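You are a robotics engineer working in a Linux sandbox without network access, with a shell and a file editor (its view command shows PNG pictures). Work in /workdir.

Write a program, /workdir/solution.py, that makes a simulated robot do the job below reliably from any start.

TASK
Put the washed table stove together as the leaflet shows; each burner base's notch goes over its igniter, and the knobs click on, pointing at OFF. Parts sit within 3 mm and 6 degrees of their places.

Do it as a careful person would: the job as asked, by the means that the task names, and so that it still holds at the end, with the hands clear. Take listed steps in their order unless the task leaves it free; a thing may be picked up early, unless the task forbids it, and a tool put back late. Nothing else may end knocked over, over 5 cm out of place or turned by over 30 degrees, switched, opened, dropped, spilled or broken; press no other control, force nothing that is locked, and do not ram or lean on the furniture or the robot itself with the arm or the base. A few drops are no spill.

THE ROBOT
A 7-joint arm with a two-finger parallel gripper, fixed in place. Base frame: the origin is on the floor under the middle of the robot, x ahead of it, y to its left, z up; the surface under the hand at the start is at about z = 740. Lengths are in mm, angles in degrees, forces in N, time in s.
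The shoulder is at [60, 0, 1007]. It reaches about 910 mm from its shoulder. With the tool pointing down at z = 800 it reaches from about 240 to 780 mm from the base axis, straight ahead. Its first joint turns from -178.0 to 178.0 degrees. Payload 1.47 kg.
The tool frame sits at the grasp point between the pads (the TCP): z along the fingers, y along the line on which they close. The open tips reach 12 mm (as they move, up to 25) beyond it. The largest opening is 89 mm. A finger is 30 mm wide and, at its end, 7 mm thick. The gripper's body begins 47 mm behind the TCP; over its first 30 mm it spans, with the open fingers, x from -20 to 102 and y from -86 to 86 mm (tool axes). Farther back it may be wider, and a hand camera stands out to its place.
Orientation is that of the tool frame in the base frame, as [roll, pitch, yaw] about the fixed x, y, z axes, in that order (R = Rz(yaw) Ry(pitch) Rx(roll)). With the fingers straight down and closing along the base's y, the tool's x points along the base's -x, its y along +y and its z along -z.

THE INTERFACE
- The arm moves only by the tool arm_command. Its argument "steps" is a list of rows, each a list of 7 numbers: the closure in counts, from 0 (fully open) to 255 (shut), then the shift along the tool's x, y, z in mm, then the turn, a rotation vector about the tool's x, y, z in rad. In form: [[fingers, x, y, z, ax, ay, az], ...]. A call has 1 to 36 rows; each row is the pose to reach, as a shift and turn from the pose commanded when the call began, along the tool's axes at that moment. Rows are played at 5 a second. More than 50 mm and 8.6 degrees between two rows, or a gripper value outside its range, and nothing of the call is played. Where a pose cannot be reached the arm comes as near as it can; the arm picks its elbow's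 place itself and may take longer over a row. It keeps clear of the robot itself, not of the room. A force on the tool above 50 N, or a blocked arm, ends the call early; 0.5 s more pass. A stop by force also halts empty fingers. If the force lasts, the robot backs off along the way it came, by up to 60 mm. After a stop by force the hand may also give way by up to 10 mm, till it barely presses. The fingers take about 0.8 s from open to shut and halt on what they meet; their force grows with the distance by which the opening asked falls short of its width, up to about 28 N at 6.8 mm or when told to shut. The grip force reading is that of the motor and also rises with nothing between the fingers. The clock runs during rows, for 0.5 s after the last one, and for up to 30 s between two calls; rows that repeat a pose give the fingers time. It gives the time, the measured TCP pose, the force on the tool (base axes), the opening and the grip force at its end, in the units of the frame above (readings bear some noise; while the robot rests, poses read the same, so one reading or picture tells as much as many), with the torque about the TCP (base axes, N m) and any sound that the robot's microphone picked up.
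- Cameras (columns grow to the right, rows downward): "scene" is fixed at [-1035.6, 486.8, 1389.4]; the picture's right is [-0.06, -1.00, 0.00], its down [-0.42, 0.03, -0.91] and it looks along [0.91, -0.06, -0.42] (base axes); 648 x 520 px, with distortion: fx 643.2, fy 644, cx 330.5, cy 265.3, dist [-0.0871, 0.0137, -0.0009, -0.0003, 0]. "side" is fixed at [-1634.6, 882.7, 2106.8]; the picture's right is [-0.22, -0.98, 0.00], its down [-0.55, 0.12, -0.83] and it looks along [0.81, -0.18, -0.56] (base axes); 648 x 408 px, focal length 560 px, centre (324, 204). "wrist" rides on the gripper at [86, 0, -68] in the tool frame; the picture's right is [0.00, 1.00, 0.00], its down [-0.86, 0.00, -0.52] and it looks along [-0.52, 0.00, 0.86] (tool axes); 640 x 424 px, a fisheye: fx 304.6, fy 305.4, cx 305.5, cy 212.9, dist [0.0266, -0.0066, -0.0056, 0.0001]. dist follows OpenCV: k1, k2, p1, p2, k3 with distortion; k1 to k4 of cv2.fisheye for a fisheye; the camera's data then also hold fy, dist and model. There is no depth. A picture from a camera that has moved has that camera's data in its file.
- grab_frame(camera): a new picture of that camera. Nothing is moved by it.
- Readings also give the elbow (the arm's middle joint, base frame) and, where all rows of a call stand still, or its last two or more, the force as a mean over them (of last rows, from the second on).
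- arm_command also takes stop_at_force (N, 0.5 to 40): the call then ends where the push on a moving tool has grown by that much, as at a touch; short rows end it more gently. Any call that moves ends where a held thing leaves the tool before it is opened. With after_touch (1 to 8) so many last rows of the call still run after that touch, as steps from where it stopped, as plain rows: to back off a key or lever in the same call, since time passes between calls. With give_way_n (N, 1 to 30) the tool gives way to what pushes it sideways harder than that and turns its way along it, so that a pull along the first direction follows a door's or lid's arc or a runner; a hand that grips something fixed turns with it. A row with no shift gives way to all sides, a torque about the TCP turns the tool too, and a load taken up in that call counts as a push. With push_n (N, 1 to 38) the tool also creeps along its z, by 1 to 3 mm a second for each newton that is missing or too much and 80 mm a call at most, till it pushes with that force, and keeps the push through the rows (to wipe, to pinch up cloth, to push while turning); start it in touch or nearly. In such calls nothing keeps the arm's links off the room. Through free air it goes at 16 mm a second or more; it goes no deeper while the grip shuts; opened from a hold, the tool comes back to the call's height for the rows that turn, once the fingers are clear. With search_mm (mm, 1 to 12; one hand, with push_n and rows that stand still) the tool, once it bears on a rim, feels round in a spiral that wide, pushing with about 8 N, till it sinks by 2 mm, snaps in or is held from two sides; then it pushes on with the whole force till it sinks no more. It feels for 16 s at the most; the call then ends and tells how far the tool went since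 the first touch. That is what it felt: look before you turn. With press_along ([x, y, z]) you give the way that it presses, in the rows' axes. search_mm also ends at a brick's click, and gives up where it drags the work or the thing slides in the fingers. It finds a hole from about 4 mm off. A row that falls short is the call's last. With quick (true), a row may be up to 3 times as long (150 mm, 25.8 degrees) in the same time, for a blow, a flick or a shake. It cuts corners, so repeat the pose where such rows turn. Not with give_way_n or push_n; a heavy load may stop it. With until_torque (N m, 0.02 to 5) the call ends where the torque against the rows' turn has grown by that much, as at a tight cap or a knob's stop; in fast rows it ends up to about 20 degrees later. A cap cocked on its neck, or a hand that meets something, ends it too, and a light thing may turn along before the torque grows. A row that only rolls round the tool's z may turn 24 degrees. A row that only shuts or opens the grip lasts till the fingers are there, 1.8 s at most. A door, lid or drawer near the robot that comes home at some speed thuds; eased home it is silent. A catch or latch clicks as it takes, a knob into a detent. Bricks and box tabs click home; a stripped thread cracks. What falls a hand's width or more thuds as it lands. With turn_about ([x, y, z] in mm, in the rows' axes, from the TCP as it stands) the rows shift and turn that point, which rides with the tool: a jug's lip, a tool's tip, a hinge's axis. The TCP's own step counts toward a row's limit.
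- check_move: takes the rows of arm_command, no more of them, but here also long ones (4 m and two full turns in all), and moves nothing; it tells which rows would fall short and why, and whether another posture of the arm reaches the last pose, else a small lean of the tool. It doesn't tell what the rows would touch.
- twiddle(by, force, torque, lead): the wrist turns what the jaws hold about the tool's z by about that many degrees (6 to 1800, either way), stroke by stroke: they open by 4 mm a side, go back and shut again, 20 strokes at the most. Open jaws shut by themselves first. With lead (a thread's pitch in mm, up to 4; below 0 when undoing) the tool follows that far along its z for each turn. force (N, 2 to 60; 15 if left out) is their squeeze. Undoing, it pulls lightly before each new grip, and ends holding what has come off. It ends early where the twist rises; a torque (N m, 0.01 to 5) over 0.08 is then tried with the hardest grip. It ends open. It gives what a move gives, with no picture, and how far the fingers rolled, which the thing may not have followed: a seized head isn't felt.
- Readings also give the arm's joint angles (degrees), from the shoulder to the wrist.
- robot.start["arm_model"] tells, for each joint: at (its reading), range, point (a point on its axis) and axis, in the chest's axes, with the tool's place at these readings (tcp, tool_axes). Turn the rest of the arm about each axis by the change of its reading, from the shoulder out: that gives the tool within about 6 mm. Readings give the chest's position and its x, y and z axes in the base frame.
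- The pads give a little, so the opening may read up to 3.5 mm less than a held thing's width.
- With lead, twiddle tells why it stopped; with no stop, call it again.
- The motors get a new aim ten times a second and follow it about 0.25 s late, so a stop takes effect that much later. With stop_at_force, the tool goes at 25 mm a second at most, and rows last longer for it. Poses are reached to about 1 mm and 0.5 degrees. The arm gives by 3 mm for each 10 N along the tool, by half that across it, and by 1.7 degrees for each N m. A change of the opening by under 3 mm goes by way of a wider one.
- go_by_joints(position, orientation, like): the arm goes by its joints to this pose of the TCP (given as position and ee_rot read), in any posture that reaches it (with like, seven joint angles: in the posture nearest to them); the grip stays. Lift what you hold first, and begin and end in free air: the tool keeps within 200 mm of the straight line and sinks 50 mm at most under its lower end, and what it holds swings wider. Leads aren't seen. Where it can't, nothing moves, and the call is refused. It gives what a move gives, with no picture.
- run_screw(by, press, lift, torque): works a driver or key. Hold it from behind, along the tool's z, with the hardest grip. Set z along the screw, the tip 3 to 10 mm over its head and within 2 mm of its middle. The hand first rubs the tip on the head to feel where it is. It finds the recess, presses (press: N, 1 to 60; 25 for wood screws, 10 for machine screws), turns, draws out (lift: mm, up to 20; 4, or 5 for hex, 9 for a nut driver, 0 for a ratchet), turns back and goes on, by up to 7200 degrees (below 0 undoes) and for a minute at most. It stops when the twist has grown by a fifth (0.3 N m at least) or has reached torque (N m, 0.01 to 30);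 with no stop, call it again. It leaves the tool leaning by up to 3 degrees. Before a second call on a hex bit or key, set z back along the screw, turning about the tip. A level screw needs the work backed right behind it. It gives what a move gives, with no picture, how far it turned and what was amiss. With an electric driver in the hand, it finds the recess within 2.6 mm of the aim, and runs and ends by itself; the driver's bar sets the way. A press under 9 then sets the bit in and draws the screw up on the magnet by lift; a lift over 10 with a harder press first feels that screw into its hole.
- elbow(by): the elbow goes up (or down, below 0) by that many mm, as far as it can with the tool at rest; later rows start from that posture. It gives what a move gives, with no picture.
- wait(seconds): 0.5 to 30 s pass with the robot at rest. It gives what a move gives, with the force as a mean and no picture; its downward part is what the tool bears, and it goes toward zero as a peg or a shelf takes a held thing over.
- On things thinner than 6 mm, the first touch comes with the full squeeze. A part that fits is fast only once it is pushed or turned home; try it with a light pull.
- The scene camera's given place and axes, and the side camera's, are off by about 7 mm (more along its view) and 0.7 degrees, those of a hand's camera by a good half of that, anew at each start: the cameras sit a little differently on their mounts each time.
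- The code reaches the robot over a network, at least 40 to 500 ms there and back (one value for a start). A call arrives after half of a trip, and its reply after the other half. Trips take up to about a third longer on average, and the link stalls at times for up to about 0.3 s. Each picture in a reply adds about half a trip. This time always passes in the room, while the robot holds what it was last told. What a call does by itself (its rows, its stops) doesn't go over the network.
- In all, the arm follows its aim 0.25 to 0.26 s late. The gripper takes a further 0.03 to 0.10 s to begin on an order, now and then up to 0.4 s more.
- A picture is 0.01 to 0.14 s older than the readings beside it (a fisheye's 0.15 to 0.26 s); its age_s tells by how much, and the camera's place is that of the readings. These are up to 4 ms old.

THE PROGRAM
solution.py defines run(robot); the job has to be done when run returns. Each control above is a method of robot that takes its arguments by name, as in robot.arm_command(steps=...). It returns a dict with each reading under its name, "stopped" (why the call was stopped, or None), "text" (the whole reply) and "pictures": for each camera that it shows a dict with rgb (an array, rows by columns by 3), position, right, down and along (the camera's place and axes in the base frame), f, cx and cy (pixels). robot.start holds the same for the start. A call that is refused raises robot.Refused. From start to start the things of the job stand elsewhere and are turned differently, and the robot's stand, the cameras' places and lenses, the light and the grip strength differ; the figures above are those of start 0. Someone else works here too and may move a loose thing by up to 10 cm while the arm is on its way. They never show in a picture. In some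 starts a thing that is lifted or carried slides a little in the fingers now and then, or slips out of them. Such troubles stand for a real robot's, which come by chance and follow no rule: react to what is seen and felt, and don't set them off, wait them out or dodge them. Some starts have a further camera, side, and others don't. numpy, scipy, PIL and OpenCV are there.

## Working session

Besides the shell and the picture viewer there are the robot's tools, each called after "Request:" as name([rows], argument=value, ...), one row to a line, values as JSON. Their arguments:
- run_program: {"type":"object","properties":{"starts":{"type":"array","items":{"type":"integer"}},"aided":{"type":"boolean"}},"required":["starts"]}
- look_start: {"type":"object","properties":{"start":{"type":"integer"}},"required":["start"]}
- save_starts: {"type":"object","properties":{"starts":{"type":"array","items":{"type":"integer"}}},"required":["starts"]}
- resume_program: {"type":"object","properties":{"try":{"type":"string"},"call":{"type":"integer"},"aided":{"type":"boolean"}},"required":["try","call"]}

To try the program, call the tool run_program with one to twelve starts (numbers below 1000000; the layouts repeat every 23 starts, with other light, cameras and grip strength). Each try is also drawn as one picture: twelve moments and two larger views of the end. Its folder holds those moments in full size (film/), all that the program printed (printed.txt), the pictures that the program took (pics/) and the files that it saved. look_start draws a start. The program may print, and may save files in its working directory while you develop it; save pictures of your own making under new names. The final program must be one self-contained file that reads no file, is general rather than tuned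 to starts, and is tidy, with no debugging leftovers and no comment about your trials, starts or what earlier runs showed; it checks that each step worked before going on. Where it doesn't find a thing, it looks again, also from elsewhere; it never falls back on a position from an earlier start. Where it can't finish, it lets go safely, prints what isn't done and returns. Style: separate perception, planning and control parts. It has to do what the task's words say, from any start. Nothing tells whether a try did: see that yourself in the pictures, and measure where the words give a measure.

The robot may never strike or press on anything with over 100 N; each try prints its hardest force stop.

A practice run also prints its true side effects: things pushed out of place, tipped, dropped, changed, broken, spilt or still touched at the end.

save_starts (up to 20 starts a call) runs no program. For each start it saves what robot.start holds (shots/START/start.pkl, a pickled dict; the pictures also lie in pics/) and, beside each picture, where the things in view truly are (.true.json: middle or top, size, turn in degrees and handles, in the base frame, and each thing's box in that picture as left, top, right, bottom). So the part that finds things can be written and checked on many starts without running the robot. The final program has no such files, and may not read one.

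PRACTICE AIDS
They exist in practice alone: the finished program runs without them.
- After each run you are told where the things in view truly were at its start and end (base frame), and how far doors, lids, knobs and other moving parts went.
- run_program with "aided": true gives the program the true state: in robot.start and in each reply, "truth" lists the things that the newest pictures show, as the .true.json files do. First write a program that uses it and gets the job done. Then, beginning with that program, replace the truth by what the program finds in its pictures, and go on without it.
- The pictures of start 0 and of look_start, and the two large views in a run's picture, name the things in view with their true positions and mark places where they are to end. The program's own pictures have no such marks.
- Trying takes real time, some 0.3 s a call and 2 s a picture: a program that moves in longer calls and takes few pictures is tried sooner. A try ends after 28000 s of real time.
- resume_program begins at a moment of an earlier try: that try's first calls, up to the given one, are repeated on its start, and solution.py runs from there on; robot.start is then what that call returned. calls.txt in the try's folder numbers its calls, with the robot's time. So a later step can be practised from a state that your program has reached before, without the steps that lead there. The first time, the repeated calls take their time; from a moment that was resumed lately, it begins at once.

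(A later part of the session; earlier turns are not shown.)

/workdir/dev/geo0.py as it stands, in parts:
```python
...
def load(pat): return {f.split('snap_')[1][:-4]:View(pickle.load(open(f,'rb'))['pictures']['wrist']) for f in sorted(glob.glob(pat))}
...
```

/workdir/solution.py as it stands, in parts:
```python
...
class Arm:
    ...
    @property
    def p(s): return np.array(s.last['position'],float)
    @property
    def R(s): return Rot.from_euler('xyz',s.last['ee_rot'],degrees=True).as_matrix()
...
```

View /workdir/pics/m.png

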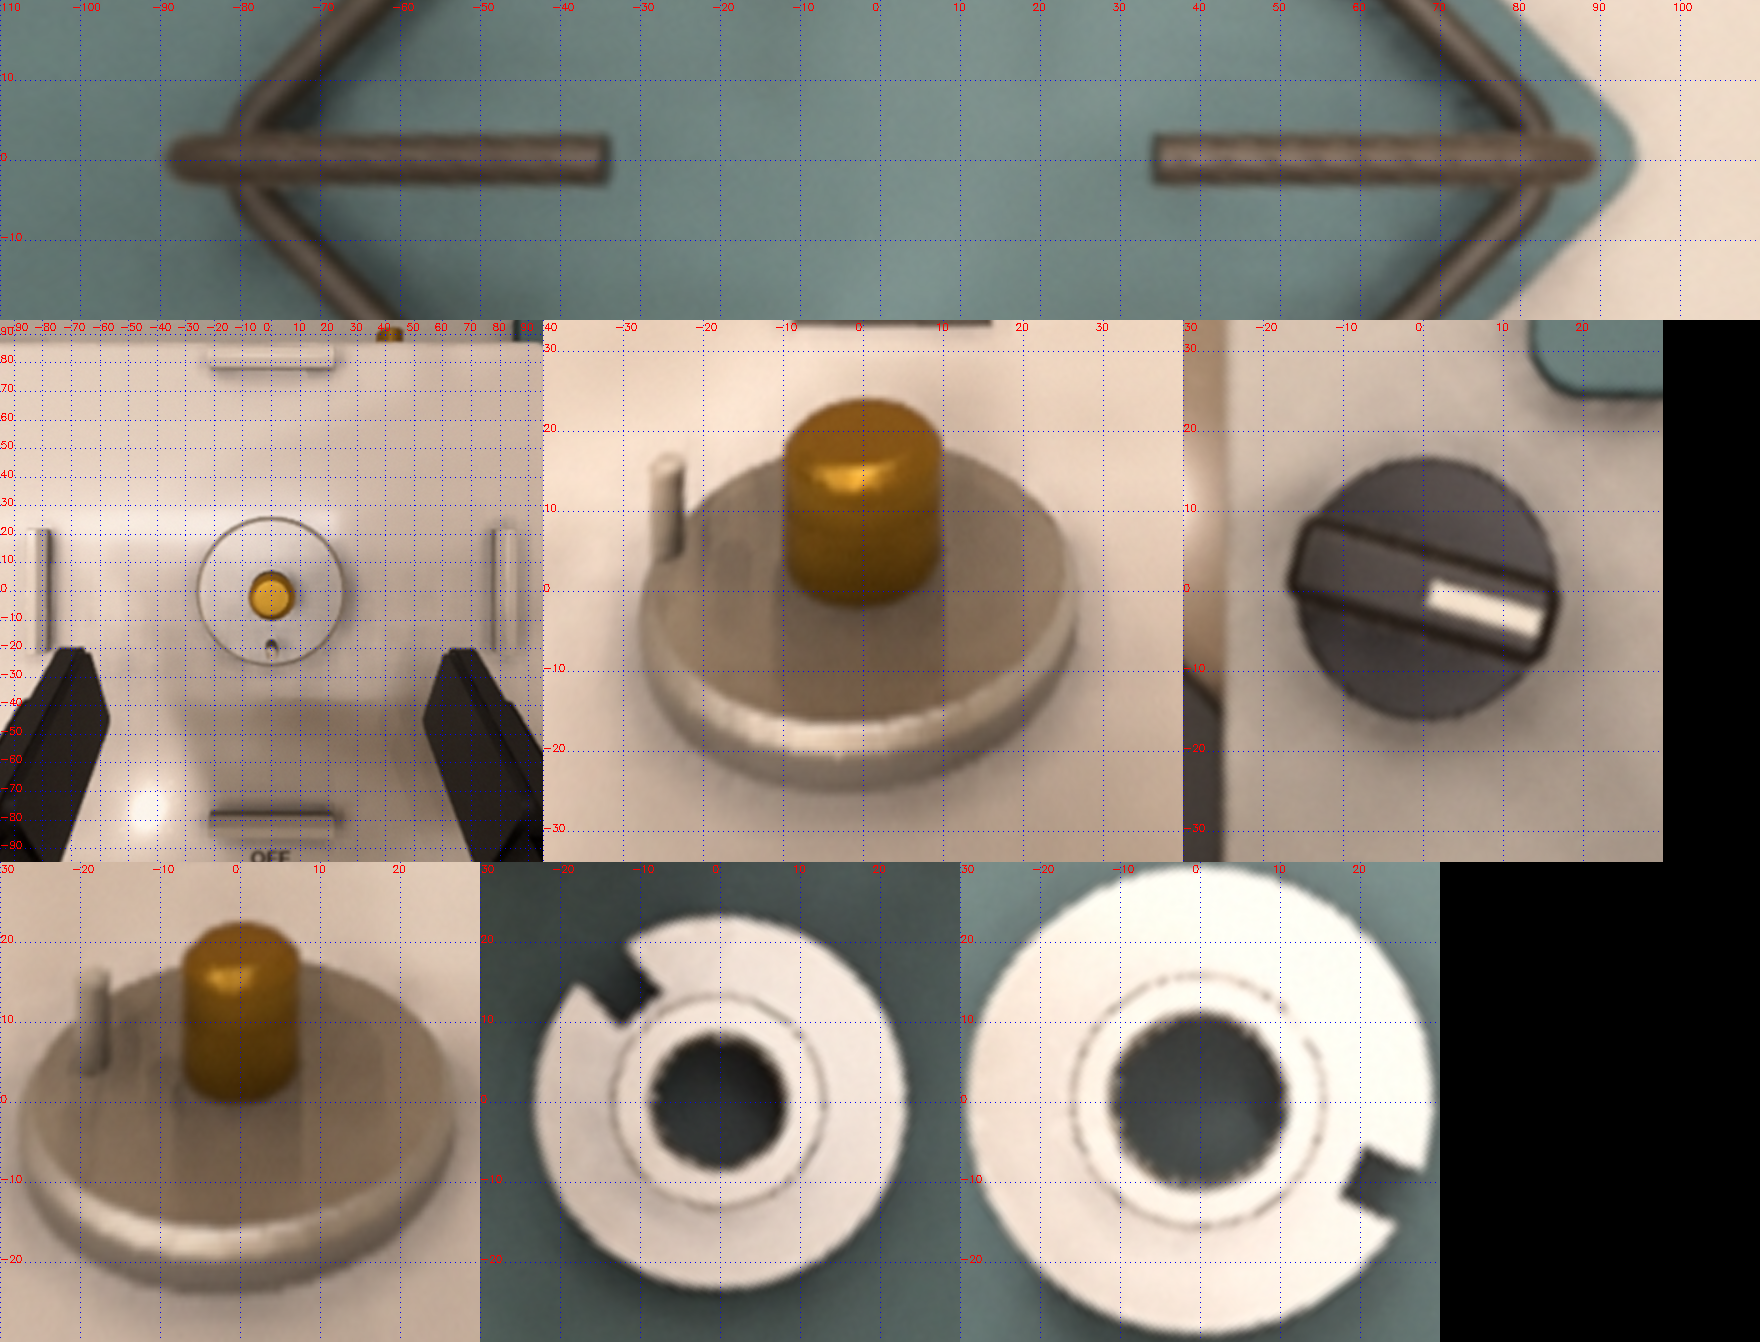

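```bash
mkdir -p /workdir/src; cd /workdir/src; cat > a_head.py <<'E'
"""Puts the table stove together: pans, burner bases, flame rings, caps, grates, knobs.

Perception fits outline models of the parts to the wrist camera's pictures, planning picks
views, grasps and paths that are in reach and clear, control moves the arm, and the job at
the end ties them together. Lengths are in mm, angles in degrees, poses are 4 x 4 matrices.
"""
import itertools
from dataclasses import dataclass, field

import cv2
import numpy as np
from scipy.spatial.transform import Rotation

# ======================================================================================
# Geometry
# ======================================================================================

X, Y, Z = np.eye(3)


def shift(x=0.0, y=0.0, z=0.0):
    pose = np.eye(4)
    pose[:3, 3] = x, y, z
    return pose


def spin(vector):
    """The turn about a rotation vector that is given in degrees."""
    pose = np.eye(4)
    pose[:3, :3] = cv2.Rodrigues(np.radians(np.asarray(vector, float)))[0]
    return pose


def inverse(pose):
    return np.linalg.inv(pose)


def apply(pose, points):
    return np.asarray(points, float) @ pose[:3, :3].T + pose[:3, 3]


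def wrap(angle, period=360.0):
    return (angle + period / 2) % period - period / 2


def unit(vectors):
    return vectors / (np.linalg.norm(vectors, axis=-1, keepdims=True) + 1e-12)


def radial(angles):
    a = np.radians(angles)
    return np.stack([np.cos(a), np.sin(a), np.zeros_like(a)], -1)


def bearing(vector):
    return float(np.degrees(np.arctan2(vector[1], vector[0])))


def turn_vector(pose):
    return Rotation.from_matrix(pose[:3, :3]).as_rotvec(degrees=True)


def tilt_and_yaw(pose):
    """Splits an upright pose's turn into a level rotation vector and a turn about the vertical."""
    axis = np.cross(Z, pose[:3, 2])
    tilt = unit(axis) * np.degrees(np.arctan2(np.linalg.norm(axis), pose[2, 2]))
    return tilt, bearing((spin(-tilt) @ pose)[:3, 0])


def tilt_of(pose):
    return float(np.degrees(np.arccos(np.clip(pose[2, 2], -1, 1))))


def level_pose(point, yaw):
    return shift(*point) @ spin(Z * yaw)


def moved_to(pose, point):
    return shift(*(np.asarray(point) - pose[:3, 3])) @ pose


def apart(a, b):
    return float(np.linalg.norm(a[:2, 3] - b[:2, 3]))


def grid(xs, ys, z):
    x, y = np.meshgrid(xs, ys)
    return np.stack([x, y, np.full_like(x, z, dtype=float)], -1)


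def box_corners(box):
    return np.array(list(itertools.product(*zip(*box))), float)


# ======================================================================================
# What the things and the hand measure
# ======================================================================================


@dataclass(frozen=True)
class Kind:
    """A sort of part. Its frame is at the middle of its foot, x toward its notch or pointer."""
    name: str
    family: str
    radius: float
    height: float
    bore: float = 0.0
    seat: float = 0.0       # height of its foot over the stove's top, once in place
    lead_in: float = 0.0    # height over that seat at which it begins to engage
    period: float = 0.0     # the turn after which it looks the same; 0 if it is round


PAN = Kind("drip pan", "pan", 59.3, 14, 27.2, 0, 20)
LARGE_BASE = Kind("large burner base", "base", 29, 17, 10.8, 5, 15, 360)
SMALL_BASE = Kind("small burner base", "base", 23, 17, 8.3, 5, 15, 360)
LARGE_RING = Kind("large flame ring", "ring", 26.8, 12, 16.5, 17, 5)
SMALL_RING = Kind("small flame ring", "ring", 20.8, 12, 14, 17, 5)
LARGE_CAP = Kind("large burner cap", "cap", 28.9, 14, 0, 23, 6)
SMALL_CAP = Kind("small burner cap", "cap", 22.9, 14, 0, 23, 6)
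GRATE = Kind("wire grate", "grate", 108, 50, 0, 0, 8, 90)
KNOB = Kind("gas knob", "knob", 18, 24, 0, 3, 10, 360)
KINDS = (PAN, LARGE_BASE, SMALL_BASE, LARGE_RING, SMALL_RING, LARGE_CAP, SMALL_CAP, GRATE, KNOB)

BASE_BODY, NOTCH_DEPTH, NOTCH_HALF = 12.0, 7.5, 3.7
CAP_SPIGOT = 6.0
KNOB_SKIRT, KNOB_BAR = 9.5, (17.0, 5.2)
PAN_SLOPE, PAN_FOOT = 19.0, 54.5
WIRE, GRATE_HALF, PRONG_HEIGHT, PRONG_TIP = 3.35, 74.0, 46.4, 34.0
GRATE_WIRES = np.array([apply(spin(Z * (45 + 90 * k)), ends) for k in range(4) for ends in (
    [(104.6, 0, 3.5), (0, 104.6, 3.5)],
    [(104.6, 0, 3.5), (97.5, 0, 40)],
    [(97.5, 0, 40), (86, 0, PRONG_HEIGHT)],
    [(86, 0, PRONG_HEIGHT), (PRONG_TIP, 0, PRONG_HEIGHT)])])

# The stove's frame lies in its top, midway between the jets: x to the small burner, y to OFF.
STOVE_HEIGHT, STOVE_X, STOVE_Y = 66.0, (-200.0, 200.0), (-146.0, 94.0)
BURNER_X, JET_RADII, STEM_Y = (-98.0, 98.0), (9.75, 7.27), -120.0
BOARD_HEIGHT = 8.0
TABLE_GUESS = 740.0

TOOL_DOWN = np.diag([1.0, -1.0, -1.0, 1.0])
FULL_OPENING = 89.0


def tip_reach(opening):
    """How far the fingertips stand beyond the TCP; they swing on links of 55 mm."""
    return float(np.sqrt(55.0 ** 2 - (opening / 2 - 9.0) ** 2) - 30.0)


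def finger_boxes(opening):
    """Boxes, as low and high corners in the tool frame, that enclose both fingers."""
    tip, pad = tip_reach(opening), opening / 2
    boxes = []
    for half, thick, start, end in ((15, 7.5, 0, 14), (15, 13, 14, 30), (16, 21, 30, 46), (18, 36, 46, 75)):
        boxes.append([(-half, pad, tip - end), (half, pad + thick, tip - start)])
        boxes.append([(-half, -pad - thick, tip - end), (half, -pad, tip - start)])
    return np.array(boxes, float)


HAND_BOXES = np.array([[(-20, -86, -110), (20, 86, -47)],
                       [(0, -24, -125), (104, 24, -47)],
                       [(-45, -62, -290), (45, 62, -77)]], float)


def kind_cloud(kind):
    """Points on a part's surface, in its own frame."""
    if kind is GRATE:
        steps = np.linspace(0, 1, 24)[:, None, None]
        axes = (GRATE_WIRES[:, 0] * (1 - steps) + GRATE_WIRES[:, 1] * steps).reshape(-1, 3)
        return np.vstack([axes + WIRE * way for way in (X, -X, Y, -Y, Z)] + [axes - WIRE * Z])
    ring = radial(np.arange(0, 360, 5.0 if kind is PAN else 10.0))
    if kind is KNOB:
        bar = grid(np.linspace(-KNOB_BAR[0], KNOB_BAR[0], 6), (-KNOB_BAR[1], KNOB_BAR[1]), kind.height)
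        return np.vstack([ring * kind.radius, ring * kind.radius + KNOB_SKIRT * Z, bar.reshape(-1, 3)])
    if kind is PAN:
        return np.vstack([ring * kind.radius + kind.height * Z, ring * PAN_FOOT, ring * 40])
    shoulder = BASE_BODY if kind.family == "base" else kind.height
    foot = CAP_SPIGOT if kind.family == "cap" else 0
    return np.vstack([ring * kind.radius + foot * Z, ring * kind.radius + shoulder * Z,
                      ring * 15 + kind.height * Z, ring * 14])


CLOUDS = {kind: kind_cloud(kind) for kind in KINDS}

E
cat > b_percept.py <<'E'

# ======================================================================================
# Perception: pictures, outlines and their fit
# ======================================================================================

# An edge's tone is the change of red, green and blue that is expected across it, outward.
ANY_TONE = (0.0, 0.0, 0.0)
OFF_STUD = (0.0, 0.0, 1.4)
OFF_BRASS = (-1.0, 0.0, 1.0)
OFF_DARK = (0.2, 0.8, 0.7)
OFF_LIGHT = (-0.6, -0.6, -0.5)


class View:
    """A picture of the wrist camera. `mount` is the shared correction of the camera's place."""

    def __init__(self, picture, tool, opening, mount):
        self.image = np.asarray(picture["rgb"], np.float32)
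        u, _, v = np.linalg.svd(np.array([picture[k] for k in ("right", "down", "along")], float).T)
        self.given = shift(*picture["position"])
        self.given[:3, :3] = u @ v
        self.focal = np.array([picture["f"], picture.get("fy", picture["f"])], float)
        self.centre = np.array([picture["cx"], picture["cy"]], float)
        self.dist = np.array(picture.get("dist", np.zeros(4)), float)[:4]
        self.tool, self.opening, self.mount = tool, opening, mount
        self.clear = self._clear_of_fingers()

    @property
    def camera(self):
        return self.given @ self.mount

    @property
    def eye(self):
        return self.camera[:3, 3]

    def _bend(self, angle):
        a2, k = angle * angle, self.dist
        return angle * (1 + a2 * (k[0] + a2 * (k[1] + a2 * (k[2] + a2 * k[3]))))

    def project(self, points):
        camera = self.camera
        local = (points - camera[:3, 3]) @ camera[:3, :3]
        off = np.hypot(local[..., 0], local[..., 1]) + 1e-9
        scale = self._bend(np.minimum(np.arctan2(off, local[..., 2]), 1.4)) / off
        return local[..., :2] * scale[..., None] * self.focal + self.centre

    def on_plane(self, pixels, z):
        """The points at the height z that these pixels show."""
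        flat = (np.asarray(pixels, float) - self.centre) / self.focal
        angles = np.linspace(0, 1.4, 200)
        angle = np.interp(np.linalg.norm(flat, axis=-1), self._bend(angles), angles)[..., None]
        rays = np.concatenate([unit(flat) * np.sin(angle), np.cos(angle)], -1) @ self.camera[:3, :3].T
        return self.eye + rays * (z - self.eye[2]) / np.minimum(rays[..., 2:], -0.05)

    def _clear_of_fingers(self):
        mask = np.zeros(self.image.shape[:2], np.uint8)
        cv2.circle(mask, tuple(int(c) for c in self.centre), int(1.02 * self.focal[0]), 1, -1)
        for box in np.vstack([finger_boxes(self.opening), HAND_BOXES[:1]]):
            hull = cv2.convexHull(self.project(apply(self.tool, box_corners(box))).round().astype(np.int32))
            cv2.fillConvexPoly(mask, hull, 0)
        return cv2.erode(mask, np.ones((7, 7), np.uint8), borderValue=0)

    def colours(self, pixels, image=None, smooth=cv2.INTER_LINEAR):
        where = np.ascontiguousarray(pixels.reshape(-1, pixels.shape[-2], 2), np.float32)
        image = self.image if image is None else image
        return cv2.remap(image, where, None, smooth).reshape(pixels.shape[:-1] + image.shape[2:])

    def shows(self, pixels):
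        return self.colours(pixels, self.clear, cv2.INTER_NEAREST) > 0

    def mm_per_pixel(self, point):
        return float(np.linalg.norm(point - self.eye) / self.focal[0])


def edges(points, along, outward, tone):
    """Rows of edge samples: the point, the edge's direction, the way out, and the tone."""
    return np.hstack([np.broadcast_to(part, points.shape) for part in (points, along, outward, tone)])


def circle(radius, z, tone, count=48, hole=False, gap=0.0):
    out = radial(np.linspace(gap, 360 - gap, count, endpoint=gap > 0))
    return edges(out * radius + z * Z, np.cross(Z, out), -out if hole else out, tone)


def facing(samples, eye):
    """For each sample, the tangent of the angle by which the eye stands out over its side."""
    sight = eye - samples[:, :3]
    return (sight[:, :2] * samples[:, 6:8]).sum(1) / np.maximum(sight[:, 2], 1.0)


def drum(radius, foot, top, fillet, eye, tone, count=48):
    """The silhouette of an upright cylinder with a rounded top edge."""
    samples = circle(radius, top, tone, count)
    slope = facing(samples, eye)
    angle = np.arctan(-slope)
    far = slope <= 0
    samples[:, :3] = (samples[:, 6:9] * np.where(far, radius - fillet * (1 - np.cos(angle)), radius)[:, None]
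                      + Z * np.where(far, top - fillet * (1 - np.sin(angle)), foot)[:, None])
    return samples


def line(start, end, outward, tone, count):
    start, end = np.array(start, float), np.array(end, float)
    steps = ((np.arange(count) + 0.5) / count)[:, None]
    return edges(start + (end - start) * steps, unit(end - start), outward, tone)


def wire(start, end, eye, count):
    axis = line(start, end, Z, OFF_DARK, count + 2)[1:-1]
    side = unit(np.cross(axis[:, 3:6], eye - axis[:, :3]))
    return np.vstack([edges(axis[:, :3] + way * WIRE, axis[:, 3:6], way, OFF_DARK) for way in (side, -side)])


def placed(samples, pose):
    turned = (samples[:, :9].reshape(-1, 3, 3) @ pose[:3, :3].T).reshape(-1, 9)
    turned[:, :3] += pose[:3, 3]
    return np.hstack([turned, samples[:, 9:]])


def pan_outline(kind, eye):
    outer = circle(kind.radius, kind.height - 0.5, ANY_TONE)
    inner = circle(kind.radius - 1.9, kind.height, ANY_TONE, hole=True)
    return np.vstack([circle(kind.bore, 1.3, ANY_TONE, 64, hole=True), outer, inner])


def base_outline(kind, eye):
    inner, outer = kind.radius - NOTCH_DEPTH, kind.radius - 1
    parts = [circle(kind.radius, BASE_BODY, ANY_TONE, 56, gap=14),
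             circle(kind.bore, kind.height - 0.3, ANY_TONE, 32, hole=True),
             line((inner, -2.5, BASE_BODY), (inner, 2.5, BASE_BODY), X, OFF_LIGHT, 4)]
    for side in (-1, 1):
        y = side * NOTCH_HALF
        parts.append(line((inner + 1, y, BASE_BODY), (outer, y, BASE_BODY), -side * Y, OFF_LIGHT, 7))
    return np.vstack(parts)


def ring_outline(kind, eye):
    outer = circle(kind.radius, kind.height - 0.4, OFF_BRASS)
    inner = circle(kind.bore, kind.height - 0.4, OFF_BRASS, 40, hole=True)
    for samples in (outer, inner):
        samples[facing(samples, eye) > 0.05, 9:] = ANY_TONE
    foot = circle(kind.radius, 0.3, OFF_BRASS)
    return np.vstack([outer, inner, foot[facing(foot, eye) > 0.25]])


def cap_outline(kind, eye):
    return drum(kind.radius, CAP_SPIGOT + 0.3, kind.height - 0.7, 1.5, eye, OFF_DARK, 72)


def knob_outline(kind, eye):
    skirt = drum(kind.radius, 0.4, KNOB_SKIRT, 0.5, eye, OFF_DARK, 64)
    sight = eye - skirt[:, :3]
    hidden = np.zeros(len(skirt), bool)
    for z in np.linspace(KNOB_SKIRT, kind.height, 6):
        crossing = skirt[:, :3] + sight * ((z - skirt[:, 2]) / np.maximum(sight[:, 2], 1.0))[:, None]
        hidden |= (np.abs(crossing[:, :2]) < np.add(KNOB_BAR, 1.2)).all(1)
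    top = kind.height + 0.1
    return np.vstack([skirt[~hidden],
                      line((2, 1.7, top), (14, 1.7, top), Y, OFF_LIGHT, 10),
                      line((2, -1.7, top), (14, -1.7, top), -Y, OFF_LIGHT, 10),
                      line((1, -0.8, top), (1, 0.8, top), -X, OFF_LIGHT, 3),
                      line((15, -0.8, top), (15, 0.8, top), X, OFF_LIGHT, 3)])


def grate_outline(kind, eye):
    return np.vstack([wire(a, b, eye, count) for (a, b), count in zip(GRATE_WIRES, itertools.cycle((12, 0, 0, 6)))
                      if count])


OUTLINES = {"pan": pan_outline, "base": base_outline, "ring": ring_outline, "cap": cap_outline,
            "knob": knob_outline, "grate": grate_outline}


def outline_of(kind):
    return lambda eye: OUTLINES[kind.family](kind, eye)


def burner_outline(side, eye, pedestal=True):
    at = shift(BURNER_X[side])
    eye = eye - at[:3, 3]
    parts = [drum(JET_RADII[side], 5.2, 19.3, 1.5, eye, OFF_STUD, 32)]
    if pedestal:
        parts.append(drum(26.55, 0.4, 4.6, 1.2, eye, ANY_TONE, 32))
    return placed(np.vstack(parts), at)


def stem_outline(side, eye):
    at = shift(BURNER_X[side], STEM_Y)
    eye = eye - at[:3, 3]
    collar = drum(7.4, 0.0, 3.2, 0.8, eye, ANY_TONE, 16)
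    return placed(np.vstack([drum(2.8, 3.0, 12.8, 0.8, eye, OFF_STUD, 16), collar[facing(collar, eye) > -0.15]]), at)


def bare_stove_outline(eye):
    return np.vstack([outline(side, eye) for side in (0, 1) for outline in (burner_outline, stem_outline)])


def match_edges(view, samples, reach):
    """Looks for each sample's edge along its normal in the picture, up to `reach` pixels off.

    Gives the pixel offsets, how these change as the points move, and which were seen and found."""
    points = samples[:, :3]
    pixels = view.project(points)
    slopes = np.stack([view.project(points + 0.1 * axis) - pixels for axis in (X, Y, Z)], -1) / 0.1
    tangents = unit(np.einsum("nij,nj->ni", slopes, samples[:, 3:6]))
    normals = tangents[:, ::-1] * (-1, 1)
    gains = np.einsum("ni,nij->nj", normals, slopes)
    signs = np.where((gains * samples[:, 6:9]).sum(1) < 0, -1.0, 1.0)[:, None]
    normals, gains = normals * signs, gains * signs

    steps = np.arange(-reach - 1.25, reach + 1.26, 0.25)
    track = pixels[:, None] + normals[:, None] * steps[:, None]
    profile = sum(view.colours(track + tangents[:, None] * along, smooth=cv2.INTER_CUBIC) for along in (-0.8, 0, 0.8)) / 3
    change = profile[:, 6:] - profile[:, :-6]
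    tones = samples[:, 9:]
    strength = np.where(tones.any(1)[:, None], np.einsum("nsc,nc->ns", change, tones), np.linalg.norm(change, axis=2))
    before, here, after = strength[:, :-2], strength[:, 1:-1], strength[:, 2:]
    steps = steps[4:-4]
    merit = np.sqrt(np.maximum(here, 0)) * ((here >= before) & (here > after) & (here > 9)) * np.exp(-0.7 * (steps / reach) ** 2)
    rows, best = np.arange(len(points)), merit.argmax(1)
    a, b, c = before[rows, best], here[rows, best], after[rows, best]
    offsets = steps[best] + 0.25 * np.clip(0.5 * (a - c) / np.minimum(a - 2 * b + c, -1e-6), -1, 1)
    seen = view.shows(pixels)
    return offsets, gains, seen, seen & (merit[rows, best] > 0)


def twist_rows(points, gains, frame):
    """How the offsets change with a shift along, and a turn about, the axes of a frame."""
    return np.hstack([gains @ frame[:3, :3], np.radians(np.cross(points - frame[:3, 3], gains) @ frame[:3, :3])])


def twist(vector):
    return shift(*vector[:3]) @ spin(vector[3:])


@dataclass
class Fit:
    pose: np.ndarray
    support: float      # share of the outline in sight that lies on edges, in the worst view
    seen: float         # share of the outline that is in sight, in the best view


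EDGE_NOISE = 0.7
COARSE, FINE = (7, 5, 3.5, 2.5, 1.8, 1.5), (3, 2, 1.5, 1.5)


def fit_outline(outline, start, views, spread, reaches=COARSE, frame=None, mount_spread=None):
    """Fits a pose to the edges in some views.

    `spread` tells how far it may be from `start`, as a shift along and a turn about the axes of
    `frame`. With `mount_spread` the camera's mount is corrected in the same fit."""
    frame = start if frame is None else frame
    inside = inverse(frame) @ start
    spread = np.array(tuple(spread) + tuple(mount_spread or ()), float)
    state = np.zeros(len(spread))
    pose, mount = start, views[0].mount.copy()

    def measure(view, reach):
        samples = placed(outline(apply(inverse(pose), view.eye)), pose)
        return (samples[:, :3],) + match_edges(view, samples, reach)

    for reach in reaches:
        rows, targets = [], []
        for view in views:
            points, offsets, gains, _, found = measure(view, reach)
            block = twist_rows(points, gains, frame @ shift(*state[:3]))
            if mount_spread:
                block = np.hstack([block, -twist_rows(points, gains, view.camera)])
            rows.append(block[found])
            targets.append(offsets[found])
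        rows, targets = np.vstack(rows), np.concatenate(targets)
        step = np.zeros(len(spread))
        for scale in (0.7 * reach, 0.45 * reach, 0.3 * reach, 0.3 * reach):
            weights = 1 / (1 + ((targets - rows @ step) / scale) ** 2) ** 1.5 / max(EDGE_NOISE, 0.4 * reach) ** 2
            step = np.linalg.solve(rows.T @ (rows * weights[:, None]) + np.diag(spread ** -2),
                                   rows.T @ (weights * targets) - state / spread ** 2)
        state += step
        pose = frame @ twist(state[:6]) @ inside
        if mount_spread:
            views[0].mount[:] = mount @ twist(state[6:])

    supports, shares = [], []
    for view in views:
        _, offsets, _, seen, found = measure(view, 1.5)
        shares.append(seen.mean())
        if seen.sum() >= 12:
            supports.append((found & (np.abs(offsets) < 1.0)).sum() / seen.sum())
    return Fit(pose, min(supports, default=0.0), max(shares))


# ======================================================================================
# Perception: finding the stove
# ======================================================================================


def brassiness(colours, white=(1.0, 1.0, 1.0)):
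    red, green, blue = np.moveaxis(colours / white, -1, 0)
    return (np.minimum(red, 1.5 * green) - blue) / (red + 12)


def brass_spots(view):
    """The pixels at the middle of small patches that are much yellower than what is round them."""
    yellow = cv2.GaussianBlur(brassiness(view.image).astype(np.float32), (0, 0), 0.7)
    peaks = cv2.morphologyEx(yellow, cv2.MORPH_TOPHAT, np.ones((45, 45), np.uint8))
    _, _, stats, middles = cv2.connectedComponentsWithStats(((peaks > 0.22) & (view.clear > 0)).astype(np.uint8))
    return middles[1:][stats[1:, cv2.CC_STAT_AREA] >= 4]


def stove_guesses(view, top):
    """Poses that put both jets and at least one knob stem on brass spots, the best first."""
    spots = brass_spots(view)
    jets, stems = view.on_plane(spots, top + 14), view.on_plane(spots, top + 8)
    guesses = []
    for i, j in itertools.permutations(range(len(spots)), 2):
        span = jets[j] - jets[i]
        if abs(np.linalg.norm(span) / (BURNER_X[1] - BURNER_X[0]) - 1) < 0.1:
            pose = level_pose((jets[i] + jets[j]) / 2 - 14 * Z, bearing(span))
            misses = [np.linalg.norm(stems - apply(pose, (x, STEM_Y, 8)), axis=1).min() for x in BURNER_X]
            if min(misses) < 15:
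                guesses.append((np.minimum(misses, 20).sum(), pose))
    return [pose for _, pose in sorted(guesses, key=lambda guess: guess[0])]


def find_bare_stove(view):
    guesses = stove_guesses(view, TABLE_GUESS + STOVE_HEIGHT)[:6]
    fits = [fit_outline(bare_stove_outline, pose, [view], (8, 8, 12, 0.5, 0.5, 4), FINE) for pose in guesses]
    fits = [fit for fit in fits if fit.support > 0.6 and fit.seen > 0.7]
    return max(fits, key=lambda fit: fit.support).pose if fits else None


def calibrate(stove, views):
    """Corrects the camera's mount from several views of the bare stove, and gives the stove's fit."""
    mount = views[0].mount
    stove = level_pose(stove[:3, 3], bearing(stove[:3, 0]))
    studs = np.array([(x, y, z) for x in BURNER_X for y, z in ((0, 12), (STEM_Y, 8))])
    spots = [brass_spots(view) for view in views]
    spread = np.array((10, 10, 10, 0.02, 0.02, 3, 5, 5, 5, 0.7, 0.7, 0.7))
    state, start, start_mount = np.zeros(12), stove, mount.copy()
    for reach in (20, 12, 6, 3, 2):
        rows, targets = [np.diag(1 / spread)], [-state / spread]
        points = apply(stove, studs)
        for view, found in zip(views, spots):
            if len(found):
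                pixels = view.project(points)
                slopes = np.stack([view.project(points + axis) - pixels for axis in (X, Y, Z)], -1)
                misses = found[np.linalg.norm(found - pixels[:, None], axis=2).argmin(1)] - pixels
                weights = view.shows(pixels) / (1 + (misses ** 2).sum(1) / reach ** 2)
                for k in (0, 1):
                    block = np.hstack([twist_rows(points, slopes[:, k], stove), -twist_rows(points, slopes[:, k], view.camera)])
                    rows.append(block * weights[:, None])
                    targets.append(misses[:, k] * weights)
        state += np.linalg.lstsq(np.vstack(rows), np.concatenate(targets), rcond=None)[0]
        stove = start @ twist(state[:6])
        mount[:] = start_mount @ twist(state[6:])
    return fit_outline(bare_stove_outline, stove, views, (3, 3, 3, 0.02, 0.02, 1), FINE, mount_spread=(3, 3, 3, 0.5, 0.5, 0.5))

E
cat > d_control.py <<'E'

# ======================================================================================
# Control
# ======================================================================================


class Trouble(Exception):
    """A step did not work out; it may be tried again."""


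class Lost(Trouble):
    """The part has left the fingers."""


class Arm:
    """Moves the hand in straight lines, always from its measured pose, and takes its pictures."""

    MOST_ROWS, ROW_TURN = 34, 7.8

    def __init__(self, robot):
        self.robot = robot
        self.reading = robot.start
        self.reach = Reach(robot.start)
        self.mount = np.eye(4)
        self.counts = 0

    @property
    def tool(self):
        pose = shift(*self.reading["position"])
        pose[:3, :3] = Rotation.from_euler("xyz", self.reading["ee_rot"], degrees=True).as_matrix()
        return pose

    @property
    def opening(self):
        return float(self.reading["grip_width"])

    @property
    def force(self):
        return np.array(self.reading["wrist_force"], float)

    def look(self):
        picture = self.robot.grab_frame(camera="wrist")["pictures"]["wrist"]
        return View(picture, self.tool, self.opening, self.mount)

    def _play(self, poses, **options):
        back = inverse(self.tool)
        rows = [[self.counts, *map(float, local[:3, 3]), *map(float, np.radians(turn_vector(local)))]
                for local in (back @ pose for pose in poses)]
        self.reading = self.robot.arm_command(steps=rows, **options)

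    def follow(self, waypoints, step=45.0, rest=1):
        """Goes through the waypoints; raises Trouble if the arm is stopped or falls short."""
        poses = self.reach.path([self.tool] + list(waypoints), step, self.ROW_TURN)
        while poses:
            count = len(poses[:self.MOST_ROWS])
            start = inverse(self.tool)
            turned = [np.linalg.norm(turn_vector(start @ pose)) > 165 for pose in poses[:count]]
            if any(turned):
                count = turned.index(True)
            rows, poses = poses[:count], poses[count:]
            self._play(rows + rows[-1:] * (0 if poses else rest))
            self._check_arrival(rows[-1])

    def _check_arrival(self, goal):
        if self.reading["stopped"]:
            if "left" in self.reading["stopped"] or "slip" in self.reading["stopped"]:
                raise Lost(self.reading["stopped"])
            raise Trouble("the arm was stopped: " + self.reading["stopped"])
        miss = inverse(goal) @ self.tool
        if np.linalg.norm(miss[:3, 3]) > 8 or np.linalg.norm(turn_vector(miss)) > 3:
            raise Trouble("the arm fell short of its aim")

    def swing_to(self, pose):
        """Goes by the joints, to the posture with the elbow up."""
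        angles = Rotation.from_matrix(pose[:3, :3]).as_euler("xyz", degrees=True)
        self.reading = self.robot.go_by_joints(position=pose[:3, 3].tolist(), orientation=angles.tolist(),
                                               like=self.reach.joints(pose).tolist())
        self._check_arrival(pose)

    def set_opening(self, opening):
        """Sets the opening for the moves that follow."""
        self.counts = int(np.clip(round((FULL_OPENING + 0.6 - opening) / 0.352), 0, 255))

    def grip(self, opening, rows=3):
        self.set_opening(opening)
        self.reading = self.robot.arm_command(steps=[[self.counts, 0, 0, 0, 0, 0, 0]] * rows)

E
cat > c_plan.py <<'E'

# ======================================================================================
# Planning: the arm's reach
# ======================================================================================


def tool_pose(point, yaw, lean=0.0, roll=0.0):
    """The hand pointing down with its camera toward `yaw`; a lean swings the tips that way too."""
    return level_pose(point, yaw) @ spin(-lean * Y) @ spin(roll * X) @ TOOL_DOWN


class Reach:
    """The arm's kinematics with the elbow up, and paths on which the wrist never winds past its end."""

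    LOW = np.array([-170, -75, -1, 36, -75, 14, -164])
    HIGH = np.array([170, 100, 1, 166, 75, 140, 164])

    def __init__(self, start):
        model, chest = start["arm_model"], np.array(start["chest position"], float)
        self.at = np.array(model["at"], float)
        self.points = np.array(model["point"], float) + chest
        self.axes = unit(np.array(model["axis"], float))
        self.tool = shift(*(np.array(model["tcp"]) + chest))
        self.tool[:3, :3] = np.array(model["tool_axes"], float).T
        self.shoulder = self.points[1]

    def azimuth(self, point):
        return bearing(point - self.shoulder)

    def wind(self, pose):
        """How far the camera is turned from facing straight away from the shoulder."""
        return wrap(tilt_and_yaw(pose @ TOOL_DOWN)[1] - self.azimuth(pose[:3, 3]))

    def _forward(self, joints):
        pose, points, axes = np.eye(4), [], []
        for point, axis, angle in zip(self.points, self.axes, joints - self.at):
            points.append(apply(pose, point))
            axes.append(pose[:3, :3] @ axis)
            turn = spin(axis * angle)
            turn[:3, 3] = point - turn[:3, :3] @ point
            pose = pose @ turn
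        pose, axes = pose @ self.tool, np.array(axes)
        return pose, np.hstack([np.radians(np.cross(axes, pose[:3, 3] - points)) / 5, axes]).T

    def joints(self, pose):
        """The joint angles for a pose, or None if it is not well within reach."""
        joints = np.array([self.azimuth(pose[:3, 3]), 15, 0, 105, 0, 60, -self.wind(pose)])
        free = [0, 1, 3, 4, 5, 6]
        for _ in range(14):
            now, slopes = self._forward(joints)
            miss = np.concatenate([(pose[:3, 3] - now[:3, 3]) / 5, turn_vector(pose @ inverse(now))])
            if np.linalg.norm(miss) < 0.2:
                return joints if ((joints > self.LOW) & (joints < self.HIGH)).all() else None
            slopes = slopes[:, free]
            step = np.linalg.solve(slopes.T @ slopes + 0.002 * np.eye(6), slopes.T @ miss)
            joints[free] += step * min(1.0, 30 / np.abs(step).max())
        return None

    def reaches(self, *poses):
        return all(self.joints(pose) is not None for pose in poses)

    def path(self, waypoints, step, turn):
        """Poses along straight legs through the waypoints, at most `step` and `turn` apart."""
        marks = []
        for pose in waypoints:
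            tilt = tilt_and_yaw(pose @ TOOL_DOWN)[0]
            marks.append(np.r_[pose[:3, 3], tilt, self.azimuth(pose[:3, 3]) + self.wind(pose)])
        poses = []
        for a, b in zip(marks, marks[1:]):
            count = int(np.ceil(max(np.linalg.norm((b - a)[:3]) / step, np.linalg.norm((b - a)[3:]) / turn, 1)))
            for mark in np.linspace(a, b, count + 1)[1:]:
                poses.append(shift(*mark[:3]) @ spin(mark[3:6]) @ spin(mark[6] * Z) @ TOOL_DOWN)
        return poses


CAMERA_PLACE = np.array([86.0, 0.0, -68.0])
CAMERA_SLANT = 31.1


def view_pose(target, distance, yaw, lean, aim=0.0):
    """The tool pose that shows the target from a distance, `aim` degrees off the fingers' side."""
    turned = tool_pose((0, 0, 0), yaw, lean)
    slant = np.radians(CAMERA_SLANT - aim)
    sight = np.array([-np.sin(slant), 0, np.cos(slant)])
    return moved_to(turned, np.asarray(target) - apply(turned, CAMERA_PLACE + distance * sight))

E
cat > ../dev/build.sh <<'E'
#!/bin/bash
# usage: build.sh [extra files appended for practice]
cd /workdir; cat src/[a-z]_*.py "$@" > solution.py; python3 -c "import ast;ast.parse(open('/workdir/solution.py').read())"; wc -l solution.py
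E
chmod +x ../dev/build.sh; cd ..; dev/build.sh; cat > dev/t1.py <<'E'
import sys; sys.path.insert(0,'/workdir')
from solution import *
import pickle,time,glob
np.set_printoptions(suppress=True,linewidth=200,precision=2)
S=pickle.load(open('/workdir/shots/10/start.pkl','rb')); R=Reach(S)
mount=np.eye(4); V=[]
for f in sorted(glob.glob('/workdir/runs/007_start10/snap_[js]*.pkl')):
    d=pickle.load(open(f,'rb')); l=d['last']; T=shift(*l['position']); T[:3,:3]=Rotation.from_euler('xyz',l['ee_rot'],degrees=True).as_matrix()
    V.append(View(d['pictures']['wrist'],T,89,mount))
t=time.time(); print(R.joints(tool_pose((500,20,1000),0)),R.joints(tool_pose((501.7,402,950),0)),R.joints(tool_pose((654.6,484.5,949),38,30)),R.joints(tool_pose((780,0,770),0)),R.joints(tool_pose((760,0,770),0)),R.joints(tool_pose((840,0,770),0,20)),time.time()-t)
t=time.time(); f=calibrate(level_pose((562,24,803),-89),V); print(f,mount[:3,3],turn_vector(mount),time.time()-t)
for s in range(23):
    S=pickle.load(open(f'/workdir/shots/{s}/start.pkl','rb')); T=tool_pose(S['position'],180)
    v=View(S['pictures']['wrist'],T,89,np.eye(4)); p=find_bare_stove(v); print(s,len(brass_spots(v)),None if p is None else (apply(p,(0,-19.5,0)),round(bearing(p[:3,0]),1)))
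im=V[3].image.copy(); im[V[3].clear==0,0]+=70; cv2.imwrite('/workdir/pics/m.png',im[...,::-1])
E
OMP_NUM_THREADS=1 python3 dev/t1.py
```

```text
713 solution.py
[  2.6   -6.83   0.   118.98  -0.    67.83   2.59] [42.3  25.56  0.   85.69 -0.01 68.73 42.29] [39.29 41.4   0.   72.41 -1.09 36.19  1.99] [-0.   70.73  0.   38.16 -0.01 71.05 -0.01] [-0.   61.65  0.   54.79 -0.01 63.54 -0.01] [-0.   65.7   0.   54.24 -0.   40.04 -0.01] 0.03201913833618164
Fit(pose=array([[  0.  ,   1.  ,  -0.  , 558.42],
       [ -1.  ,   0.  ,  -0.  ,  20.96],
       [ -0.  ,   0.  ,   1.  , 805.9 ],
       [  0.  ,   0.  ,   0.  ,   1.  ]]), support=np.float64(0.6792452830188679), seen=np.float64(0.9375)) [-1.04 -6.14  1.98] [-0.39  0.05  0.59] 1.2080268859863281
0 24 None
1 21 (array([364.97, 391.98, 809.61]), -45.4)
2 8 None
3 10 (array([287.34, 462.12, 804.72]), -44.6)
4 23 (array([539.92, 169.36, 802.58]), -90.1)
5 12 (array([367.4 , 394.58, 803.67]), -44.9)
6 35 (array([361.34, 382.47, 801.97]), -44.3)
7 28 (array([540.67, 166.67, 805.81]), -89.7)
8 21 (array([ 429.55, -401.37,  808.95]), -134.8)
9 26 (array([367.19, 391.04, 813.16]), -45.4)
10 21 (array([539.17,  21.07, 807.72]), -89.4)
11 13 None
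12 17 (array([347.42, 383.99, 809.78]), -43.9)
13 27 (array([539.37, 117.17, 805.51]), -90.0)
14 8 None
15 29 None
16 13 None
17 41 (array([332.87, 430.24, 799.6 ]), -45.3)
18 43 (array([268.66, 433.52, 795.41]), -45.3)
19 13 (array([289.77, 396.  , 805.99]), -45.1)
20 12 (array([399.26, 359.95, 809.26]), -44.6)
21 11 None
22 6 None[ WARN:0@6.402] global loadsave.cpp:1063 imwrite_ Unsupported depth image for selected encoder is fallbacked to CV_8U.
```

View /workdir/pics/m.png

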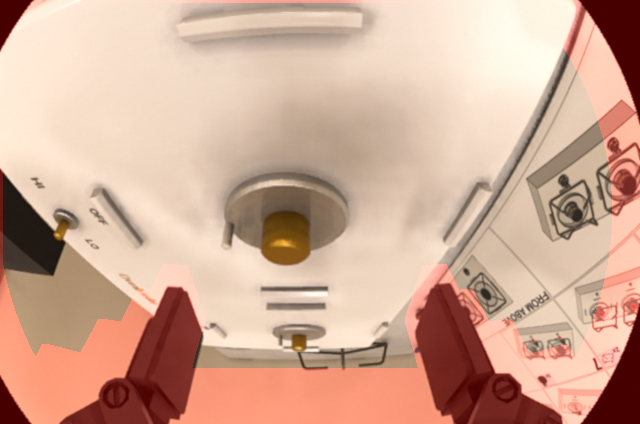

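```bash
cd /workdir/src; python3 - <<'E'
s=open('b_percept.py').read()
s=s.replace("for box in np.vstack([finger_boxes(self.opening), HAND_BOXES[:1]]):","mask[int(self.centre[1] + 0.6 * self.focal[1]):] = 0\n        for box in finger_boxes(self.opening):")
open('b_percept.py','w').write(s)
E
cat >> c_plan.py <<'E'

# ======================================================================================
# Planning: room for the hand
# ======================================================================================


def stove_cloud():
    xs, ys = np.linspace(*STOVE_X, 68), np.linspace(*STOVE_Y, 41)
    walls = [grid(a, b, z) for a, b in ((xs, STOVE_Y), (STOVE_X, ys)) for z in (0, -15, -30, -45, -60)]
    studs = [grid(BURNER_X, (0,), 20), grid(BURNER_X, (STEM_Y,), 13), grid((140, 150, 160), (107,), -30)]
    return np.vstack([points.reshape(-1, 3) for points in walls + studs + [grid(xs[::3], ys[::3], 0)]])


def leaflet_cloud(half_width):
    """The slope behind the stove that is left to the leaflet."""
    xs = np.linspace(-half_width, half_width, 32)
    return np.vstack([grid(xs, (150 + 0.55 * h,), h - STOVE_HEIGHT)[0] for h in np.arange(0, 280, 14)])


def box_gap(points, boxes):
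    """The least distance from some points to some boxes; below 0 if one is inside."""
    if not len(points):
        return np.inf
    over = np.abs(points[:, None] - boxes.mean(1)) - (boxes[:, 1] - boxes[:, 0]) / 2
    return float((np.linalg.norm(np.maximum(over, 0), axis=2) + np.minimum(over.max(2), 0)).min())


@dataclass(eq=False)
class Part:
    kind: Kind
    pose: np.ndarray
    support: float = 1.0
    side: int = None    # the burner that it has been put on

    @property
    def middle(self):
        return apply(self.pose, Z * self.kind.height / 2)


@dataclass(eq=False)
class Scene:
    """What is known of the table: the stove, the parts, and the boards that they dry on."""
    stove: np.ndarray
    parts: list = field(default_factory=list)
    boards: np.ndarray = field(default_factory=lambda: np.zeros((0, 3)))

    @property
    def top(self):
        return self.stove[2, 3]

    @property
    def table(self):
        return self.top - STOVE_HEIGHT

    @property
    def back(self):
        return bearing(self.stove[:3, 1])

    def at(self, x, y, z=0.0):
        return apply(self.stove, (x, y, z))


class Room:
    """The obstacles as points, to tell how far the hand and what it holds stay from them."""

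    FIXED = stove_cloud()

    def __init__(self, scene, without=None):
        clouds = [apply(part.pose, CLOUDS[part.kind]) for part in scene.parts if part is not without]
        self.points = np.vstack([apply(scene.stove, np.vstack([self.FIXED, leaflet_cloud(180)])), scene.boards] + clouds)
        self.doubtful = apply(scene.stove, leaflet_cloud(240))
        self.table = scene.table

    @staticmethod
    def _hand_gap(points, tool, opening):
        local = apply(inverse(tool), points)
        local = local[(np.abs(local - (30, 0, -130)) < (110, 120, 190)).all(1)]
        return min(box_gap(local[local[:, 2] > -95], finger_boxes(opening)), box_gap(local, HAND_BOXES) - 4)

    def gap(self, tool, opening):
        lowest = apply(tool, np.vstack([box_corners(box) for box in finger_boxes(opening)[:2]]))[:, 2].min()
        return min(self._hand_gap(self.points, tool, opening), 30.0, np.inf if lowest > self.table + 0.5 else -1.0)

    def leaflet_gap(self, tool, opening):
        return min(self._hand_gap(self.doubtful, tool, opening), 30.0)

    def load_gap(self, kind, pose):
        half = GRATE_HALF + WIRE if kind is GRATE else kind.radius
        local = apply(inverse(pose), self.points)
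        if kind is not GRATE:
            local = np.column_stack([np.hypot(local[:, 0], local[:, 1]), np.zeros(len(local)), local[:, 2]])
        return box_gap(local, np.array([[(-half, -half, 0), (half, half, kind.height)]], float))


class Planner:
    """Chooses views, paths and grasps."""

    def __init__(self, reach, scene):
        self.reach, self.scene = reach, scene

    def viewpoint(self, target, distance, choices, opening=FULL_OPENING, room=None):
        """The first of the (yaw, lean, aim) choices that is in reach and clear, or None."""
        room = room or Room(self.scene)
        for extra, (yaw, lean, aim) in itertools.product((0, 35, 70), choices):
            pose = view_pose(target, distance + extra, yaw, lean, aim)
            if min(room.gap(pose, opening), room.leaflet_gap(pose, opening) + 5) >= 12 and self.reach.reaches(pose):
                return pose
        return None

    def overhead(self, target, distance, yaw=None, room=None):
        """A view of the target from as nearly above as the arm allows."""
        out = self.reach.azimuth(target)
        yaws = sorted(out + np.array([0, 45, -45, 90, -90, 135, -135]), key=lambda y: abs(wrap(y - (out if yaw is None else yaw))))
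        choices = [(y, lean, aim) for lean, aim in ((20, 11), (8, 16), (0, 14), (30, 10), (-15, 0)) for y in yaws]
        return self.viewpoint(target, distance, choices, room=room)

    def route(self, start, goal, opening, load=None):
        """Waypoints from start to goal: up, across and down, as low as leaves a safe gap.

        `load` is the part in the fingers and its pose in the tool's frame."""
        room = Room(self.scene, load[0] if load else None)

        def gap(pose):
            hand = min(room.gap(pose, opening), room.leaflet_gap(pose, opening) + 15)
            return min(hand, room.load_gap(load[0].kind, pose @ load[1])) if load else hand

        ends = start[:3, 3], goal[:3, 3]
        inward = [apply(inverse(self.scene.stove), end) for end in ends]
        inward = [self.scene.at(x, np.clip(y, -60, 0)) for x, y, _ in inward]
        best = (-np.inf, None)
        for rise, detour in itertools.product((0, 25, 50, 80, 120), (False, True)):
            z = max(ends[0][2], ends[1][2]) + rise
            stops = [(start, ends[0])] + ([(start, inward[0]), (goal, inward[1])] if detour else []) + [(goal, ends[1])]
            across = [moved_to(pose, (*point[:2], z)) for pose, point in stops]
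            poses = self.reach.path(across, 25, 15)
            least = min(gap(pose) for pose in poses)
            if least > best[0] and self.reach.reaches(*poses[::3]):
                best = least, across + [goal]
                if least >= 14:
                    break
        if best[0] < 2:
            return None
        waypoints = [start]
        for pose in best[1]:
            if not np.allclose(pose, waypoints[-1], atol=1e-3):
                waypoints.append(pose)
        return waypoints[1:] or [goal]

E
cat > e_job.py <<'E'

# ======================================================================================
# The job
# ======================================================================================


class Job:
    SEARCH_HEIGHT = TABLE_GUESS + 345

    def __init__(self, robot):
        self.arm = Arm(robot)
        self.scene = None
        self.planner = None

    # ---- getting about -----------------------------------------------------------------

    def travel(self, goal, load=None, opening=None):
        if goal is None:
            raise Trouble("no pose is in reach and clear")
        arm = self.arm
        waypoints = self.planner.route(arm.tool, goal, max(arm.opening, opening or 0), load)
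        if waypoints is None:
            raise Trouble("no clear way was found")
        if opening:
            arm.set_opening(opening)
        arm.follow(waypoints, rest=2)

    def relax(self):
        """Brings the elbow back up, from over the stove, if it has wandered off."""
        if abs(self.arm.reading["joint angles"][2]) > 30:
            point = self.scene.at(0, -30, 190)
            hub = tool_pose(point, self.arm.reach.azimuth(point) + np.clip(self.arm.reach.wind(self.arm.tool), -60, 60))
            self.travel(hub)
            self.arm.swing_to(hub)

    # ---- the survey --------------------------------------------------------------------

    def find_stove(self):
        """Looks round from high above the table until the stove is seen."""
        arm = self.arm
        first = float(np.clip(arm.reach.azimuth(arm.tool[:3, 3]), -50, 50))
        if arm.tool[2, 3] < self.SEARCH_HEIGHT - 20:
            arm.follow([moved_to(arm.tool, (*arm.tool[:2, 3], self.SEARCH_HEIGHT))])
        rounds = [sorted(azimuths, key=lambda a: abs(a - first)) for azimuths in ((-50, -25, 0, 25, 50), (-80, -40, 0, 40, 80))]
        for distance, azimuths in zip((450, 530), rounds):
            for azimuth in azimuths:
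                point = arm.reach.shoulder + distance * radial(azimuth)
                arm.swing_to(tool_pose((*point[:2], self.SEARCH_HEIGHT), azimuth, 10))
                stove = find_bare_stove(arm.look())
                if stove is not None:
                    return stove
        raise Trouble("the stove was not found")

    def measure_stove(self):
        """Views the stove from several sides, to place it and to correct the camera's mount."""
        scene, views = self.scene, []
        for x, turn, lean, distance in ((0, 0, 18, 250), (-30, 115, 0, 215), (-20, 60, -22, 205),
                                        (20, -60, -22, 205), (30, -115, 0, 215), (0, -60, 25, 220)):
            choices = [(scene.back + turn + more, lean * less, 8) for less in (1, 0.6, 0) for more in (0, 20, -20)]
            pose = self.planner.viewpoint(scene.at(x, -50), distance, choices)
            if pose is not None:
                self.travel(pose)
                views.append(self.arm.look())
        fit = calibrate(scene.stove, views)
        scene.stove = fit.pose
        return fit, views

    def survey_views(self, spots, distance=330):
        for x, y in spots:
            pose = self.planner.overhead(self.scene.at(x, y, -STOVE_HEIGHT), distance)
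            if pose is not None:
                self.travel(pose)
                yield self.arm.look()

    def begin(self):
        self.scene = Scene(self.find_stove())
        self.planner = Planner(self.arm.reach, self.scene)
        fit, views = self.measure_stove()
        self.relax()
        views += self.survey_views(((390, -90), (380, 130), (0, -170), (-380, 100), (-390, -90)))
        return fit, views

E
cat > ../dev/hook.py <<'E'

import pickle as _pk, time as _tm
np.set_printoptions(suppress=True,linewidth=200,precision=2)
_N=[0]; _TRUTH=[None]
_look=Arm.look
def _dlook(self):
    r=self.robot.grab_frame(camera="wrist"); pic=r["pictures"]["wrist"]; _TRUTH[0]=r.get('truth')
    v=View(pic,self.tool,self.opening,self.mount); v.n=_N[0]
    _pk.dump(dict(pic=pic,tool=self.tool,opening=self.opening,mount=self.mount.copy(),truth=r.get('truth')),open('v%03d.pkl'%_N[0],'wb')); _N[0]+=1
    return v
Arm.look=_dlook
E
cat > ../dev/x_survey.py <<'E'
def run(robot):
    j=Job(robot); fit,views=j.begin()
    _pk.dump(dict(stove=j.scene.stove,mount=j.arm.mount,n=[v.n for v in views]),open('cal.pkl','wb'))
    print('cal',apply(fit.pose,(0,-19.5,0)),round(bearing(fit.pose[:3,0]),2),round(fit.support,2),j.arm.mount[:3,3],turn_vector(j.arm.mount),len(views),_N[0])
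E
cd ..; dev/build.sh dev/hook.py dev/x_survey.py
```

```text
959 solution.py
```

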